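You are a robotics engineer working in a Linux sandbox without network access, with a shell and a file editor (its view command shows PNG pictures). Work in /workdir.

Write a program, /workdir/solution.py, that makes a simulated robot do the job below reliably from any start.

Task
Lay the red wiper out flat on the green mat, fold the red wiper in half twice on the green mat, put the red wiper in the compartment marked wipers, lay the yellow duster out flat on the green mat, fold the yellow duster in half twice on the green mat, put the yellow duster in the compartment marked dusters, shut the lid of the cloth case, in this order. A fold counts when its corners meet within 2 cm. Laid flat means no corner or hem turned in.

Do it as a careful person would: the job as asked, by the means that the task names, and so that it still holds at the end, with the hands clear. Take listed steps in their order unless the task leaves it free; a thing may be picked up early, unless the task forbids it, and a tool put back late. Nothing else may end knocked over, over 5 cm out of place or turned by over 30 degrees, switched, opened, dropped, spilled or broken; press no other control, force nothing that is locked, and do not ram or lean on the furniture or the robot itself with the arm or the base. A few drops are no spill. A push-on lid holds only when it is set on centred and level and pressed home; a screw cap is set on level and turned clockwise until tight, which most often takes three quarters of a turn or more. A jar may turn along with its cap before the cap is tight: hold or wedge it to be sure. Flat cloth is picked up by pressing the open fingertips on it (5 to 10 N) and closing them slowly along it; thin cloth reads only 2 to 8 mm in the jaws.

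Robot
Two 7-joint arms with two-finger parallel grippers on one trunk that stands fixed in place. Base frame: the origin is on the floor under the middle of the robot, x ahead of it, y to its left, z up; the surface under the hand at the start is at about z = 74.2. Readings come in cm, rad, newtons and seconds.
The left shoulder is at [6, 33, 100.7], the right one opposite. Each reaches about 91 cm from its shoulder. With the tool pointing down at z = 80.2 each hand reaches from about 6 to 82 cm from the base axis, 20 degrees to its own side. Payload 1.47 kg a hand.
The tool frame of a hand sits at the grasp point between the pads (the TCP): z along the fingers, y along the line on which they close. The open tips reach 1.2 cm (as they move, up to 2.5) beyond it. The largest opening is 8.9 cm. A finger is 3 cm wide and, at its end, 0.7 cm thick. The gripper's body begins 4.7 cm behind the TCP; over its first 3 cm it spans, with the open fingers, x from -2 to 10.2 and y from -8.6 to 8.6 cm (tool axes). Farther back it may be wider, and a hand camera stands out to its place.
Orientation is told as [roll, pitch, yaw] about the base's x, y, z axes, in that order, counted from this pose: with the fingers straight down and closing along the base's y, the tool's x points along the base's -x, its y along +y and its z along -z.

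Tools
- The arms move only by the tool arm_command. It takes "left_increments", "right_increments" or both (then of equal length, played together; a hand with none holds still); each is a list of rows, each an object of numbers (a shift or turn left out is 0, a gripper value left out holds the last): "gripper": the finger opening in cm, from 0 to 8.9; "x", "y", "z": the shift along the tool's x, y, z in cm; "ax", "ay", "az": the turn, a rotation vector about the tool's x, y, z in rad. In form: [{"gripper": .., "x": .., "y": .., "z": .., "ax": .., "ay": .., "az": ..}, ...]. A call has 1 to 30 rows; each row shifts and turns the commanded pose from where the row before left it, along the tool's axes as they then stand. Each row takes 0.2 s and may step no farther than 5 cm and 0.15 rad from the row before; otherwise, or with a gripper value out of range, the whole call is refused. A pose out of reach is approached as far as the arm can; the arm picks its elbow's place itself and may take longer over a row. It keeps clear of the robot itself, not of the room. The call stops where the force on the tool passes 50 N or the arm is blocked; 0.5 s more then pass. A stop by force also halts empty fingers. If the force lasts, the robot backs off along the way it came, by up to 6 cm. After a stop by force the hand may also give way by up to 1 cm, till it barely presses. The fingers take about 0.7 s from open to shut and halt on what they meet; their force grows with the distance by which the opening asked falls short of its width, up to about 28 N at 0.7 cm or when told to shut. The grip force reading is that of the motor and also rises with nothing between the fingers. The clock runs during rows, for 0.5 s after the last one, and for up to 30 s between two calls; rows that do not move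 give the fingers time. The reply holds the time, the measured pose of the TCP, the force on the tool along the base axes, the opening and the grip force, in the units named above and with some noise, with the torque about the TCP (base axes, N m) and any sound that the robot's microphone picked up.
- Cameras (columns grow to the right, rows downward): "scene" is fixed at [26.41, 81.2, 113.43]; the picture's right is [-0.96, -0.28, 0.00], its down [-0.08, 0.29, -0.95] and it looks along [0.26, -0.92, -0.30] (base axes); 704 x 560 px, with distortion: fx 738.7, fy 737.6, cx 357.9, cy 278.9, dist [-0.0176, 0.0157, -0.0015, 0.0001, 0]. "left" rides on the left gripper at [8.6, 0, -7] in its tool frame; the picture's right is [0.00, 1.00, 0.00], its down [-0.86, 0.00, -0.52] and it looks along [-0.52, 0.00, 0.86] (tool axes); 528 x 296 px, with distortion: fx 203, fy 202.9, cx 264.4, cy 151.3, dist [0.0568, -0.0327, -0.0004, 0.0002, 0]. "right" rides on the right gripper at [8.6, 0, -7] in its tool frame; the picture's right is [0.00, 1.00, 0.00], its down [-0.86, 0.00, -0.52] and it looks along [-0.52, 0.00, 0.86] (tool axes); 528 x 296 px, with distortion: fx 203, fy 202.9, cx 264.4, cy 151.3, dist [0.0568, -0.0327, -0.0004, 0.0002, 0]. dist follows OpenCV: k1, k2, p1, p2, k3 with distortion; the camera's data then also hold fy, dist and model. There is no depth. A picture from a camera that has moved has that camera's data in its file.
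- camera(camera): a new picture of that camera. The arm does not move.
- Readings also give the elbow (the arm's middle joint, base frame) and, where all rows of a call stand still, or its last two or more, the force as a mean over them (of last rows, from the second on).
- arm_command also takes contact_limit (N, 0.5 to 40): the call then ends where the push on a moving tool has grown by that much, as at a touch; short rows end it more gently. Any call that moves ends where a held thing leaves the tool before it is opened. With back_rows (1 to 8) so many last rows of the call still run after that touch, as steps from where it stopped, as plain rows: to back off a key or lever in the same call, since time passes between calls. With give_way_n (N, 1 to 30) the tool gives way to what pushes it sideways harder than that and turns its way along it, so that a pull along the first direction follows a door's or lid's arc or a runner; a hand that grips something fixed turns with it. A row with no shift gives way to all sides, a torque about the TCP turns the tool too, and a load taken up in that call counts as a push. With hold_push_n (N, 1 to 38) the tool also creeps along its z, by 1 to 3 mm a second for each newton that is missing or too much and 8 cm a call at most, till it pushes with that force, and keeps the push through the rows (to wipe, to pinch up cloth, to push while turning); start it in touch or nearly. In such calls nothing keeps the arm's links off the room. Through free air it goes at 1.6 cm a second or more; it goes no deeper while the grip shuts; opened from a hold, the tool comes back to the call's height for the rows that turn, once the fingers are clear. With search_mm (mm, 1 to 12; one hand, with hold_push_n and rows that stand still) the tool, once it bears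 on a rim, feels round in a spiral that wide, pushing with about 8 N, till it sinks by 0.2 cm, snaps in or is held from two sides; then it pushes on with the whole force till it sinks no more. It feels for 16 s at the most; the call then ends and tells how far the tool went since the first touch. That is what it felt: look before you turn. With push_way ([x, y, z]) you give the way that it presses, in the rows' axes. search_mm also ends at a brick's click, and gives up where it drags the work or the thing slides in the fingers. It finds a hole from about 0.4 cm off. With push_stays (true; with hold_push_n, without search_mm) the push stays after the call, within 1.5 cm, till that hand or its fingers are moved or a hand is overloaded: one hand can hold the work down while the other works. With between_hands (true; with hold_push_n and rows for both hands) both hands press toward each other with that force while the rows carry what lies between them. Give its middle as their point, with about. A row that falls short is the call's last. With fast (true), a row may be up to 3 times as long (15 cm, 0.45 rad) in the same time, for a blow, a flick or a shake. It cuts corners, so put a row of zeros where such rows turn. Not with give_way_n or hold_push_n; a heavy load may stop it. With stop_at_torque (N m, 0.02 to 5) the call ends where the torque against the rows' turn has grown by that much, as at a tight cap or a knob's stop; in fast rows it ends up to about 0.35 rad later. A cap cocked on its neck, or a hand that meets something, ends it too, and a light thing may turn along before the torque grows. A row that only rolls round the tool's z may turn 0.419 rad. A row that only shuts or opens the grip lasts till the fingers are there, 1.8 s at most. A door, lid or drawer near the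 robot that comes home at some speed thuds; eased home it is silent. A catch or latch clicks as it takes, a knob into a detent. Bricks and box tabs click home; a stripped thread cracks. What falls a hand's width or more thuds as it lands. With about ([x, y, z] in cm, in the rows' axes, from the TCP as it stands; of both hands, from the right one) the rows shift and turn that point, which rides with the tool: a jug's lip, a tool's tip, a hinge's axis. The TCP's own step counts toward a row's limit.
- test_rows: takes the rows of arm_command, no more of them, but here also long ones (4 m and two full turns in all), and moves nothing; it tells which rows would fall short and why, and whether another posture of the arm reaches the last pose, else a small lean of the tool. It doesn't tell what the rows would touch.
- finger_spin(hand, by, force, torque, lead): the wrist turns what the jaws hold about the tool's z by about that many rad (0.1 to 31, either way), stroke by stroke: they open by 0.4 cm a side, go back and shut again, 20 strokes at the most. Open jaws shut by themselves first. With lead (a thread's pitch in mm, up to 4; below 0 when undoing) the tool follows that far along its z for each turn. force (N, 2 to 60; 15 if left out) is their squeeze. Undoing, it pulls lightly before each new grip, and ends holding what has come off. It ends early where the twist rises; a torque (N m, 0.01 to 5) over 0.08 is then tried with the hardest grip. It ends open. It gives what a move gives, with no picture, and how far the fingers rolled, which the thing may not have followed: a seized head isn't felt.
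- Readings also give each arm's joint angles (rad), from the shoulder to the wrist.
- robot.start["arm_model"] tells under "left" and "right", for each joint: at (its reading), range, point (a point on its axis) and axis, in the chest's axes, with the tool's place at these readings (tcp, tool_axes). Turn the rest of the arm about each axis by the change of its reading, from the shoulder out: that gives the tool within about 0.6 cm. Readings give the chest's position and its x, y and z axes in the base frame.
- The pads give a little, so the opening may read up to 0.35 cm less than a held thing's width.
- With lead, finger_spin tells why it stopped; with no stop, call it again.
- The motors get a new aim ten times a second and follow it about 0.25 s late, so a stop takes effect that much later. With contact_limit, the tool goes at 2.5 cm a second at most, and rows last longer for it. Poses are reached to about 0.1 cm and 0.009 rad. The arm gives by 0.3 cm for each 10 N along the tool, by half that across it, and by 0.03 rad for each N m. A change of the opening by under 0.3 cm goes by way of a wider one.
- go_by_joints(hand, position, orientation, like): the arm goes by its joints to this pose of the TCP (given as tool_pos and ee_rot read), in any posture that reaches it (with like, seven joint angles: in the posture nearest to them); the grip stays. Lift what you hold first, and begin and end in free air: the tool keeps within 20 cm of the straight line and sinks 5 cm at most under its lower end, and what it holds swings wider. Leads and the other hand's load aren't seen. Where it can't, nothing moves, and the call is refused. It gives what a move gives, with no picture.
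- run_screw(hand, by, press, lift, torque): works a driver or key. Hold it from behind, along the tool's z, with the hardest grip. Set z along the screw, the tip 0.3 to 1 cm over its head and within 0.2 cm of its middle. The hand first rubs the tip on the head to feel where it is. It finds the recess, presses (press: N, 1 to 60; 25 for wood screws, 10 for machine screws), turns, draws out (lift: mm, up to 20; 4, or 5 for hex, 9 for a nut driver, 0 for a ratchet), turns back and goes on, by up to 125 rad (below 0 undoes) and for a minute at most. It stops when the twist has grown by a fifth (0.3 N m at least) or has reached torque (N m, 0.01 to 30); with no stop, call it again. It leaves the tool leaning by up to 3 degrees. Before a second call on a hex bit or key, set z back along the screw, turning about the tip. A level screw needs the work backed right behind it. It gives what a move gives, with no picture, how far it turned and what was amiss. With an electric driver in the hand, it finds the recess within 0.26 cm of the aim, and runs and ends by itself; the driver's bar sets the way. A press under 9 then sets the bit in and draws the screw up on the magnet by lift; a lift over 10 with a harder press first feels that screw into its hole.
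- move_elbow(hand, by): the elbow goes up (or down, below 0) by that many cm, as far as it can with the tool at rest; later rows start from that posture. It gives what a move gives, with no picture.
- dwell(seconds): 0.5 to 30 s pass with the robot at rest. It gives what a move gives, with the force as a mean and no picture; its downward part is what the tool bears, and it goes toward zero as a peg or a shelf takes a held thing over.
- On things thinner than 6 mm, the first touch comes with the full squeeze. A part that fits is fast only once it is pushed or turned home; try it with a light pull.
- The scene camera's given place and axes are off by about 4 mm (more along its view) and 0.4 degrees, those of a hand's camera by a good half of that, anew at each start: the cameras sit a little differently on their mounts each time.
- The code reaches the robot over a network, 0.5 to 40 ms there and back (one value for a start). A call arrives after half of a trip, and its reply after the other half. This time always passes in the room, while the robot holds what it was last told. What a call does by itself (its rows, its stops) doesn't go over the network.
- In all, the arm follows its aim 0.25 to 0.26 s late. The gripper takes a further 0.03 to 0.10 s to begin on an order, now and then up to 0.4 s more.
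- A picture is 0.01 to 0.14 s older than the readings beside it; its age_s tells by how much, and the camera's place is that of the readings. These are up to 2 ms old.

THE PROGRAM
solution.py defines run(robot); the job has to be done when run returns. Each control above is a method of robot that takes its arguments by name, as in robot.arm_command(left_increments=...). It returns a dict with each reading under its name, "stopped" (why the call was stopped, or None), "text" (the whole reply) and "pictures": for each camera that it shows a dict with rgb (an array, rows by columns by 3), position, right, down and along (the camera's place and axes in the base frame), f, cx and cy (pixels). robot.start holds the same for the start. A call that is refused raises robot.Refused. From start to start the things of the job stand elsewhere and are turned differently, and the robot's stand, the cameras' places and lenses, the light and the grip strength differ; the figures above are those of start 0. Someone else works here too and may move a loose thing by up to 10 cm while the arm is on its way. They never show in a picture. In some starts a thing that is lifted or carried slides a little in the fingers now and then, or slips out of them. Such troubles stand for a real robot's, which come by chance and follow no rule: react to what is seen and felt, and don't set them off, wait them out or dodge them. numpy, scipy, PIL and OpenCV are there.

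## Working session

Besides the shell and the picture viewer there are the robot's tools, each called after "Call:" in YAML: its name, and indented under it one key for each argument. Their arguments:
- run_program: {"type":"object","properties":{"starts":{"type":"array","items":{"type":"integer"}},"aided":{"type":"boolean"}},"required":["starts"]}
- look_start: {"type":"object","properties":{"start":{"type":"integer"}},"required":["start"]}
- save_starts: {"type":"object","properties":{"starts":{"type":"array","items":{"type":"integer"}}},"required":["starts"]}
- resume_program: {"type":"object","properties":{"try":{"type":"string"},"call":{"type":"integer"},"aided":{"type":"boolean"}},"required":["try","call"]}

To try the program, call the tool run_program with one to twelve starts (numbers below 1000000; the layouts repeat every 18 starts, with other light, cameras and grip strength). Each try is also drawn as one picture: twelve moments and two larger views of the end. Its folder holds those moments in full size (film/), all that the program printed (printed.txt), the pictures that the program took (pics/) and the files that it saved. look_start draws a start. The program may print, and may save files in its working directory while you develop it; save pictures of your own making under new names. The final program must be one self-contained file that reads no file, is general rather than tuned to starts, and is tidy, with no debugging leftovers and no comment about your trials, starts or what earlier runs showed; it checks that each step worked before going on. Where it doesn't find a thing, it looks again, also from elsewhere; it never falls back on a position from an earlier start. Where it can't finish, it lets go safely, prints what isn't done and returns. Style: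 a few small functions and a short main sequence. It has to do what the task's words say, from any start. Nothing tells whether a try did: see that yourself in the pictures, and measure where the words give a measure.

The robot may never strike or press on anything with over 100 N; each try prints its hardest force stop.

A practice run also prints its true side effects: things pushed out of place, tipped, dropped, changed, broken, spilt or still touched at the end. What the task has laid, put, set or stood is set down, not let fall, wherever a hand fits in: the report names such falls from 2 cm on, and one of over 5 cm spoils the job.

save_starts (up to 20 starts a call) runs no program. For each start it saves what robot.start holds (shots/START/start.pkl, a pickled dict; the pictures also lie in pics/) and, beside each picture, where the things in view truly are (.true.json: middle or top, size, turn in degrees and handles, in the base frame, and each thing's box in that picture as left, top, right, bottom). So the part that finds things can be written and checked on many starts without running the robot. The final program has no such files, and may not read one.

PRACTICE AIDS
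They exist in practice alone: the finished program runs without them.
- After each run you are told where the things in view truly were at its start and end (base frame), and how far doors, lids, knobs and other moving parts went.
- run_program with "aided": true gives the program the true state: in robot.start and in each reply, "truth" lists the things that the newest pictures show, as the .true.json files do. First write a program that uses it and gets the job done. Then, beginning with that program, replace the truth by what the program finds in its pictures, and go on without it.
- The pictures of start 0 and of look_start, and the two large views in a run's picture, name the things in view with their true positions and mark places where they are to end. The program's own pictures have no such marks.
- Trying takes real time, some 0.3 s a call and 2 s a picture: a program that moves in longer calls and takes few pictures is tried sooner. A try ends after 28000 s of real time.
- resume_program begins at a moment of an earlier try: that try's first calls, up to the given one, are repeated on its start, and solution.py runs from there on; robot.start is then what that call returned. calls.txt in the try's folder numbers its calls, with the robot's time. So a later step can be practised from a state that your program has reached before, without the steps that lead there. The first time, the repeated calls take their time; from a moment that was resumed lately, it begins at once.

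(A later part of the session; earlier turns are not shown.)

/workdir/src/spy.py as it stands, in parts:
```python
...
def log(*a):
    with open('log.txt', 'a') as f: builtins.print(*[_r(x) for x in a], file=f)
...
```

Call:
run_program:
  starts: [0,1,2,3,4,7,8,9,10,13,14,15]
  aided: true

```text
start 0: the program ran to its end; ended at 995 s after 444 calls; force stops 0; side effects: none; picture: runs/030_start0/film.png
truly, at the start (base frame, cm): red wiper middle [48.5, 18.7, 75.9]; green mat top [58.7, -14.0, 74.2], turned -90.0 degrees; compartment marked wipers top [71.9, -22.1, 74.6], turned 113.0 degrees; yellow duster middle [67.9, 23.5, 76.0]; compartment marked dusters top [54.5, -29.7, 74.6], turned 113.0 degrees; cloth case lid middle [57.8, -13.5, 88.9], turned to 110.0 degrees (shut 0.0, open 110.0); cloth case middle [63.2, -25.9, 76.4], turned 113.0 degrees
truly, at the end (base frame, cm): red wiper middle [46.1, -23.3, 75.6]; green mat top [58.7, -14.0, 74.2], turned -90.0 degrees; compartment marked wipers top [45.7, -24.0, 74.6], turned 180.0 degrees; yellow duster middle [67.9, 23.5, 76.0]; compartment marked dusters top [45.5, -43.0, 74.6], turned 180.0 degrees; cloth case lid middle [32.1, -33.4, 88.9], turned to 110.0 degrees (shut 0.0, open 110.0); cloth case middle [45.6, -33.5, 76.4], turned 180.0 degrees
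truly, parts that move: cloth case lid turns from 0 (shut) to 110 (open) degrees: 110 at the start, 110 to 110 on the way, 110 at the end

start 1: the program ran to its end; ended at 785 s after 359 calls; force stops 0; side effects: wc wiper is still touched; wc duster is still touched; picture: runs/030_start1/film.png
truly, at the start (base frame, cm): red wiper middle [43.1, 23.7, 76.0]; green mat top [53.8, -9.0, 74.2], turned -90.0 degrees; compartment marked wipers top [41.0, -49.5, 74.5], turned -8.0 degrees; yellow duster middle [67.2, 27.4, 75.8]; compartment marked dusters top [43.6, -30.7, 74.6], turned -8.0 degrees; cloth case lid middle [55.7, -42.0, 88.8], turned to 110.0 degrees (shut 0.0, open 110.0); cloth case middle [42.3, -40.1, 76.4], turned -8.0 degrees
truly, at the end (base frame, cm): red wiper middle [62.3, 1.4, 75.8]; green mat top [53.8, -9.0, 74.2], turned -90.0 degrees; yellow duster middle [55.1, 3.1, 76.1]; probe fixture leaflet middle [61.9, 21.0, 52.3], turned -90.0 degrees
truly, parts that move: cloth case lid turns from 0 (shut) to 110 (open) degrees: 110 at the start, 110 to 110 on the way, 110 at the end

start 2: the program ran to its end; ended at 884 s after 393 calls; force stops 0; side effects: wc wiper is still touched; picture: runs/030_start2/film.png
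truly, at the start (base frame, cm): red wiper middle [30.3, 44.1, 76.2]; green mat top [43.8, 11.0, 74.2], turned -90.0 degrees; compartment marked wipers top [43.7, -28.5, 74.4], turned -106.0 degrees; yellow duster middle [58.2, 44.0, 76.0]; compartment marked dusters top [61.9, -33.7, 74.4], turned -106.0 degrees; cloth case middle [52.8, -31.1, 76.2], turned -106.0 degrees
truly, at the end (base frame, cm): red wiper middle [56.4, 5.8, 75.8]; green mat top [43.8, 11.0, 74.2], turned -90.0 degrees; yellow duster middle [58.2, 44.0, 76.0]; cloth case middle [42.4, -36.5, 76.2], turned -90.0 degrees
truly, parts that move: cloth case lid turns from 0 (shut) to 110 (open) degrees: 110 at the start, 110 to 110 on the way, 110 at the end

start 3: the program ran to its end; ended at 930 s after 436 calls; force stops 0; side effects: wc duster is still touched; picture: runs/030_start3/film.png
truly, at the start (base frame, cm): red wiper middle [33.7, 24.1, 76.1]; green mat top [43.8, -14.0, 74.2], turned -90.0 degrees; compartment marked wipers top [40.0, -30.2, 74.6], turned -28.0 degrees; yellow duster middle [56.7, 27.2, 75.5]; compartment marked dusters top [49.0, -13.5, 74.6], turned -28.0 degrees; cloth case lid middle [56.4, -28.3, 88.9], turned to 110.0 degrees (shut 0.0, open 110.0); cloth case middle [44.5, -21.9, 76.4], turned -28.0 degrees
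truly, at the end (base frame, cm): red wiper middle [34.0, 23.9, 75.9]; green mat top [43.8, -14.0, 74.2], turned -90.0 degrees; yellow duster middle [57.5, 7.0, 75.4]
truly, parts that move: cloth case lid turns from 0 (shut) to 110 (open) degrees: 110 at the start, 110 to 110 on the way, 110 at the end

start 4: the program ran to its end; ended at 849 s after 371 calls; force stops 0; side effects: wc wiper is still touched; picture: runs/030_start4/film.png
truly, at the start (base frame, cm): red wiper middle [41.8, 29.9, 76.0]; green mat top [53.8, -9.0, 74.2], turned -90.0 degrees; compartment marked wipers top [63.1, -26.8, 74.6], turned -155.0 degrees; yellow duster middle [64.9, 25.8, 76.0]; compartment marked dusters top [71.1, -44.0, 74.5], turned -155.0 degrees; cloth case lid middle [54.9, -41.2, 88.8], turned to 110.0 degrees (shut 0.0, open 110.0); cloth case middle [67.1, -35.4, 76.4], turned -155.0 degrees
truly, at the end (base frame, cm): red wiper middle [59.6, 1.1, 75.9]; green mat top [53.8, -9.0, 74.2], turned -90.0 degrees; yellow duster middle [64.9, 25.8, 76.0]
truly, parts that move: cloth case lid turns from 0 (shut) to 110 (open) degrees: 110 at the start, 110 to 110 on the way, 110 at the end

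start 7: the program ran to its end; ended at 781 s after 368 calls; force stops 0; side effects: wc duster is still touched; picture: runs/030_start7/film.png
truly, at the start (base frame, cm): red wiper middle [39.5, 33.1, 75.9]; green mat top [48.8, -4.0, 74.2], turned -90.0 degrees; compartment marked wipers top [62.7, -32.1, 74.6], turned 154.0 degrees; yellow duster middle [61.4, 27.5, 76.0]; compartment marked dusters top [54.3, -49.2, 74.5], turned 154.0 degrees; cloth case lid middle [46.3, -34.8, 88.8], turned to 110.0 degrees (shut 0.0, open 110.0); cloth case middle [58.5, -40.7, 76.4], turned 154.0 degrees
truly, at the end (base frame, cm): red wiper middle [39.8, 33.7, 75.7]; green mat top [48.8, -4.0, 74.2], turned -90.0 degrees; yellow duster middle [57.9, 4.1, 75.4]
truly, parts that move: cloth case lid turns from 0 (shut) to 110 (open) degrees: 110 at the start, 110 to 110 on the way, 110 at the end

start 8: the program ran to its end; ended at 943 s after 420 calls; force stops 0; side effects: wc wiper is still touched; picture: runs/030_start8/film.png
truly, at the start (base frame, cm): red wiper middle [35.8, 27.7, 75.9]; green mat top [48.8, -9.0, 74.2], turned -90.0 degrees; compartment marked wipers top [46.6, -35.9, 74.6], turned 5.0 degrees; yellow duster middle [60.5, 26.7, 76.1]; compartment marked dusters top [45.0, -16.9, 74.6], turned 5.0 degrees; cloth case lid middle [59.3, -25.2, 88.9], turned to 110.0 degrees (shut 0.0, open 110.0); cloth case middle [45.8, -26.4, 76.4], turned 5.0 degrees
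truly, at the end (base frame, cm): red wiper middle [44.7, -6.9, 74.8]; green mat top [48.8, -9.0, 74.2], turned -90.0 degrees; yellow duster middle [60.5, 26.7, 76.0]; compartment marked dusters top [56.2, -55.8, 74.4], turned -90.0 degrees; cloth case middle [46.7, -55.8, 76.2], turned -90.0 degrees
truly, parts that move: cloth case lid turns from 0 (shut) to 110 (open) degrees: 110 at the start, 110 to 110 on the way, 110 at the end

start 9: the program ran to its end; ended at 949 s after 431 calls; force stops 0; side effects: wc duster is still touched; picture: runs/030_start9/film.png
truly, at the start (base frame, cm): red wiper middle [45.4, 18.0, 75.9]; green mat top [58.8, -14.0, 74.2], turned -90.0 degrees; compartment marked wipers top [72.1, -13.6, 74.6], turned -167.0 degrees; yellow duster middle [67.2, 21.4, 75.8]; compartment marked dusters top [76.5, -32.0, 74.6], turned -167.0 degrees; cloth case lid middle [61.1, -25.9, 88.9], turned to 110.0 degrees (shut 0.0, open 110.0); cloth case middle [74.3, -22.8, 76.4], turned -167.0 degrees
truly, at the end (base frame, cm): red wiper middle [59.6, -0.1, 75.2]; green mat top [58.8, -14.0, 74.2], turned -90.0 degrees; yellow duster middle [59.1, 6.1, 76.1]; probe fixture leaflet middle [66.9, 16.0, 52.3], turned -90.0 degrees
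truly, parts that move: cloth case lid turns from 0 (shut) to 110 (open) degrees: 110 at the start, 110 to 110 on the way, 110 at the end

start 10: the program ran to its end; ended at 811 s after 361 calls; force stops 0; side effects: wc wiper is still touched; picture: runs/030_start10/film.png
truly, at the start (base frame, cm): red wiper middle [41.6, 31.8, 75.6]; green mat top [53.7, -4.0, 74.2], turned -90.0 degrees; compartment marked wipers top [54.9, -18.3, 74.6], turned 29.0 degrees; yellow duster middle [63.4, 32.0, 75.8]; compartment marked dusters top [45.7, -1.7, 74.6], turned 29.0 degrees; cloth case lid middle [62.2, -3.5, 88.9], turned to 110.0 degrees (shut 0.0, open 110.0); cloth case middle [50.3, -10.0, 76.4], turned 29.0 degrees
truly, at the end (base frame, cm): red wiper middle [38.8, -1.6, 75.3]; green mat top [53.7, -4.0, 74.2], turned -90.0 degrees; yellow duster middle [63.4, 32.0, 75.8]; cloth case middle [52.0, -49.5, 76.2], turned -90.0 degrees
truly, parts that move: cloth case lid turns from 0 (shut) to 110 (open) degrees: 110 at the start, 107.6 to 110 on the way, 110 at the end

start 13: the program ran to its end; ended at 847 s after 394 calls; force stops 0; side effects: wc duster is still touched; picture: runs/030_start13/film.png
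truly, at the start (base frame, cm): red wiper middle [46.0, 31.0, 76.0]; green mat top [58.8, -4.0, 74.2], turned -90.0 degrees; compartment marked wipers top [62.7, -48.6, 74.5], turned 7.0 degrees; yellow duster middle [68.6, 36.2, 75.8]; compartment marked dusters top [60.4, -29.7, 74.6], turned 7.0 degrees; cloth case lid middle [75.0, -37.6, 88.8], turned to 110.0 degrees (shut 0.0, open 110.0); cloth case middle [61.5, -39.2, 76.4], turned 7.0 degrees
truly, at the end (base frame, cm): red wiper middle [46.0, 31.0, 76.0]; green mat top [58.8, -4.0, 74.2], turned -90.0 degrees; compartment marked wipers top [47.3, -51.0, 74.4], turned -90.0 degrees; yellow duster middle [54.5, 0.9, 75.7]; compartment marked dusters top [66.3, -50.9, 74.4], turned -90.0 degrees; cloth case middle [56.8, -50.9, 76.2], turned -90.0 degrees
truly, parts that move: cloth case lid turns from 0 (shut) to 110 (open) degrees: 110 at the start, 110 to 110 on the way, 110 at the end

start 14: the program ran to its end; ended at 999 s after 457 calls; force stops 0; side effects: none; picture: runs/030_start14/film.png
truly, at the start (base frame, cm): red wiper middle [40.0, 35.6, 76.2]; green mat top [53.7, 1.0, 74.2], turned -90.0 degrees; compartment marked wipers top [73.5, -45.7, 74.4], turned 72.0 degrees; yellow duster middle [67.6, 38.7, 75.8]; compartment marked dusters top [55.4, -39.9, 74.4], turned 72.0 degrees; cloth case lid middle [68.5, -29.9, 88.7], turned to 110.0 degrees (shut 0.0, open 110.0)
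truly, at the end (base frame, cm): red wiper middle [47.2, 11.2, 75.2]; green mat top [53.7, 1.0, 74.2], turned -90.0 degrees; compartment marked wipers top [42.1, -45.6, 74.4], turned -90.0 degrees; yellow duster middle [67.6, 38.7, 75.8]; compartment marked dusters top [61.1, -45.5, 74.4], turned -90.0 degrees
truly, parts that move: cloth case lid turns from 0 (shut) to 110 (open) degrees: 110 at the start, 110 to 110 on the way, 110 at the end

start 15: the program ran to its end; ended at 965 s after 452 calls; force stops 0; side effects: none; picture: runs/030_start15/film.png
truly, at the start (base frame, cm): red wiper middle [35.9, 26.4, 76.0]; compartment marked wipers top [56.3, -14.2, 74.6], turned 174.0 degrees; yellow duster middle [56.9, 20.0, 75.8]; compartment marked dusters top [54.3, -33.1, 74.6], turned 174.0 degrees; cloth case lid middle [41.9, -22.2, 88.9], turned to 110.0 degrees (shut 0.0, open 110.0); cloth case middle [55.3, -23.7, 76.4], turned 174.0 degrees
truly, at the end (base frame, cm): red wiper middle [35.9, 26.4, 76.0]; green mat top [48.8, -14.0, 74.2], turned -90.0 degrees; compartment marked wipers top [37.7, -60.9, 74.4], turned -90.0 degrees; yellow duster middle [50.0, -0.1, 75.5]; compartment marked dusters top [56.7, -60.9, 74.4], turned -90.0 degrees; cloth case lid middle [47.1, -74.4, 88.7], turned to 110.0 degrees (shut 0.0, open 110.0); cloth case middle [47.2, -60.9, 76.2], turned -90.0 degrees
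truly, parts that move: cloth case lid turns from 0 (shut) to 110 (open) degrees: 110 at the start, 110 to 110 on the way, 110 at the end
```

```bash
cd /workdir; python3 dev/ev.py 030; cat > dev/fl.sh <<'EOF'
for d in $(ls -d runs/$1_start* | sort -t t -k3 -n); do echo -n "${d##*start}: "; awk '/^#[0-9]+ t=/{split($2,a,"=");t=a[2]} /^>> lay_flat/{printf " || L%d", t} /^>> (draw_out|peel|lay_out|drag|iron|fetch)/{printf " %s", substr($2,1,4)=="drag"?"d":substr($2,1,4)=="draw"?"o":substr($2,1,1)} /^>> fold_first/{printf " F%d", t} /no second hold/{printf "!"} /^== find_cloth/{split($3,a,"=");printf "(%s)", a[2]}' $d/log.txt; echo; done
EOF
bash dev/fl.sh 030; python3 dev/cy.py 030 C0; cp dev/m.png dev/m1.png; python3 dev/cy.py 030 P0
```

```text
0 #152 t352 Z sk0.68 [14.3 14.8 30.1 30.4] |2 L0.9:0.31 J0.2/0.31 [15.6 15.5 15.0 14.8] T0.18/0.62 [15.0 15.5 14.8 14.1]
0 #360 t810 P sk-0.25 [15.0 14.9 30.5 30.4] |2 L1.1:0.34 G0.35:9.1 G0.33:17.7 J0.2/0.3 [15.7 15.6 15.2 15.2] |S [15.4 15.4 15.1 15.0] T0.26/0.42 [15.4 15.1 14.6 15.5]
1 #272 t612 P sk-1.01 [14.8 14.8 29.9 29.7] |2 L0.95:0.21 G0.21:28.5 G0.21:27.7 J0.22/0.21 [16.7 14.6 14.9 16.1] FAILED the packet's corners do not meet
2 #279 t632 Y sk-1.75 [14.7 14.6 29.8 29.5] |2 L1.2:0.3 J0.2/0.3 [14.8 15.1 14.8 15.0] T0.37/0.21 [14.7 16.3 15.2 14.1]
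3 #143 t325 H sk-1.32 [14.8 14.9 30.2 29.9] |2 L1.38:0.28 J0.21/0.3 [15.0 15.2 15.0 15.3] T0.37/0.41 [14.2 14.9 14.7 15.9]
3 #287 t628 Z sk0.83 [14.5 14.9 30.1 29.6] |2 L0.85:0.27 J0.26/0.27 [16.7 14.8 14.3 13.7] FAILED the packet's corners do not meet
4 #153 t343 Z sk-0.50 [14.6 14.4 29.6 29.3] |2 L0.75:0.35 J0.21/0.35 [15.2 15.3 15.4 14.8] T0.41/0.41 [14.9 14.8 15.0 14.4]
7 #101 t225 P sk0.51 [15.0 14.8 30.4 30.3] |2 L1.2:0.46 G0.35:1.7 G0.33:1.4 J0.2/0.25 [13.7 14.8 14.8 13.7]
7 #232 t508 Y sk1.62 [14.7 14.9 30.8 29.8] |2 L1.3:0.35 J0.2/0.22 [15.2 15.6 14.4 15.4] T0.38/0.24 [14.5 15.5 14.6 15.4]
8 #115 t254 Y sk0.23 [14.8 14.6 29.9 29.8] |2 L0.95:1.13 J0.21/1.13 [17.6 14.7 16.4 14.6] FAILED the packet's corners do not meet
9 #336 t763 H sk-1.82 [14.9 14.7 30.6 30.0] |2 L1.45:1.04 J0.22/1.07 [15.5 14.5 14.4 8.6] FAILED the packet's corners do not meet
10 #129 t289 Z sk0.71 [14.7 14.4 30.6 29.6] |2 L0.6:0.8 J0.2/0.24 [15.0 14.7 14.7 14.5] T0.27/0.47 [15.2 15.0 14.8 14.8]
13 #185 t404 P sk-1.82 [15.1 14.9 30.1 29.6] |2 L0.87:0.53 G0.24:12.1 G0.26:4.3 J0.19/0.26 [15.4 14.8 14.9 16.7] FAILED the packet's corners do not meet
14 #246 t560 Y sk0.66 [14.7 14.8 30.2 29.6] |2 L1.13:0.33 J0.22/0.33 [15.0 15.2 14.9 14.7] T0.37/0.37 [15.3 15.2 14.7 15.0]
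14 #376 t836 H sk1.59 [14.8 14.3 30.3 29.8] |2 L0.95:0.33 J0.2/0.26 [14.9 14.8 14.6 14.8] T0.31/0.33 [14.8 14.7 14.7 14.5]
15 #94 t210 H sk-0.31 [14.9 14.9 30.1 30.5] |2 L1.15:0.37 J0.19/0.28 [15.2 14.8 14.7 11.8] FAILED the packet's corners do not meet
15 #260 t561 Z sk-0.12 [14.9 15.1 30.2 30.2] |2 L0.7:0.41 J0.19/0.37 [14.9 15.2 14.4 14.7] T0.39/0.6 [14.6 14.7 14.6 15.6]
15 #400 t862 P sk-0.75 [14.9 14.7 30.4 30.6] |2 L0.9:0.2 G0.26:2.2 G0.26:1.9 J0.19/0.19 [17.3 15.1 14.4 16.0] FAILED the packet's corners do not meet
0:  || L63(222) o!(260) o l(529) l(750) d(824) d(819) d(813) l(800) d(861) d(864) d(871) F352(448)(230)(225) || L496(218) p!(211) o!(262) o l(494) l(743) d(832) d(846) d(858) d(865) i(869) l(804) d(862) d(881) F810(452)(243)(239)(233)
1:  || L65(290) o!(271) o l(273) o l(261) o l(373) o(414) o l(295) o!(256) o l(264) o l(573) l(796) d(860) F611(441)(270) || L707(276) p!(234) o
2:  || L99(235) o!(279) o l(337) o l(347) o(359) o l(419) o l(348) o l(438) l(412) l(560) l(782) d(853) F631(432)(218)(230) || L766(224) p!(208) o!(286) o
3:  || L66(267) o!(262) o l(334) o l(585) l(759) d(830) d(847) d(860) F324(443)(226)(223) || L473(224) p l(578) l(763) d(837) d(843) d(859) i(861) F628(436)(257) || L737(261) p!(296) o l(250) o!(268) o!(425)
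4:  || L60(271) o!(282) o l(400) l(684) l(763) d(831) d(821) d(832) d(827) d(841) d(835) d(842) F342(426)(220)(216) || L480(219) p!(197) o l(290) o l(377) o l(510) l(634) o l(231) o
7:  || L58(258) o l(309) o l(667) l(790) d(869) F225(447)(249) || L325(258) p l(430) l(480) l(679) l(797) d(866) F507(448)(233)(238) || L634(233) p!(149) o!(196) o!(279) o
8:  || L67(241) o!(249) o l(531) l(770) d(847) d(862) d(870) F254(441)(243) || L367(240) p!(298) o l(378) o l(258) o l(383) l(397) o!(337) o!(268) o l(523) l(729) d(825) d(813) d(836) d(840) d(850) d(832) d(845) d(842)
9:  || L62(254) o!(226) o l(313) o l(318) o l(480) l(704) d(762) d(776) d(786) d(756) l(744) d(779) d(799) d(784) l(733) d(760) d(775) d(790) d(743) l(763) d(819) d(839) d(854) d(820) d(847) l(791) d(840) d(861) d(866) F763(451)(261) || L868(271) p!(304) o
10:  || L74(329) o!(171) o!(249) o l(526) l(769) d(849) i(851) F288(435)(218)(223) || L434(224) p!(197) o l(187) o l(345) o l(404) o l(182) o l(396) l(407)
13:  || L85(266) o!(270) o l(301) o l(396) l(494) l(726) d(827) d(834) d(843) d(862) d(857) F404(443)(260) || L504(258) p!(257) o!(232) o l(350) o!(271) o l(200) o!(315) o!(272) o
14:  || L63(218) o!(195) o l(453) l(600) l(703) d(738) d(811) d(846) d(836) d(858) d(828) d(846) d(831) l(789) d(856) d(838) d(851) d(848) d(851) l(784) d(860) i(865) F560(438)(221)(227) || L694(219) p!(310) o l(621) l(761) d(860) F836(444)(219)(217)
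15:  || L62(253) o!(268) o l(588) l(806) d(883) F210(453)(243) || L318(242) p!(267) o l(407) l(831) d(848) d(796) d(842) l(806) d(885) F561(455)(222)(223) || L686(223) p l(249) o l(515) l(784) d(852) d(871) F861(454)(268)
```

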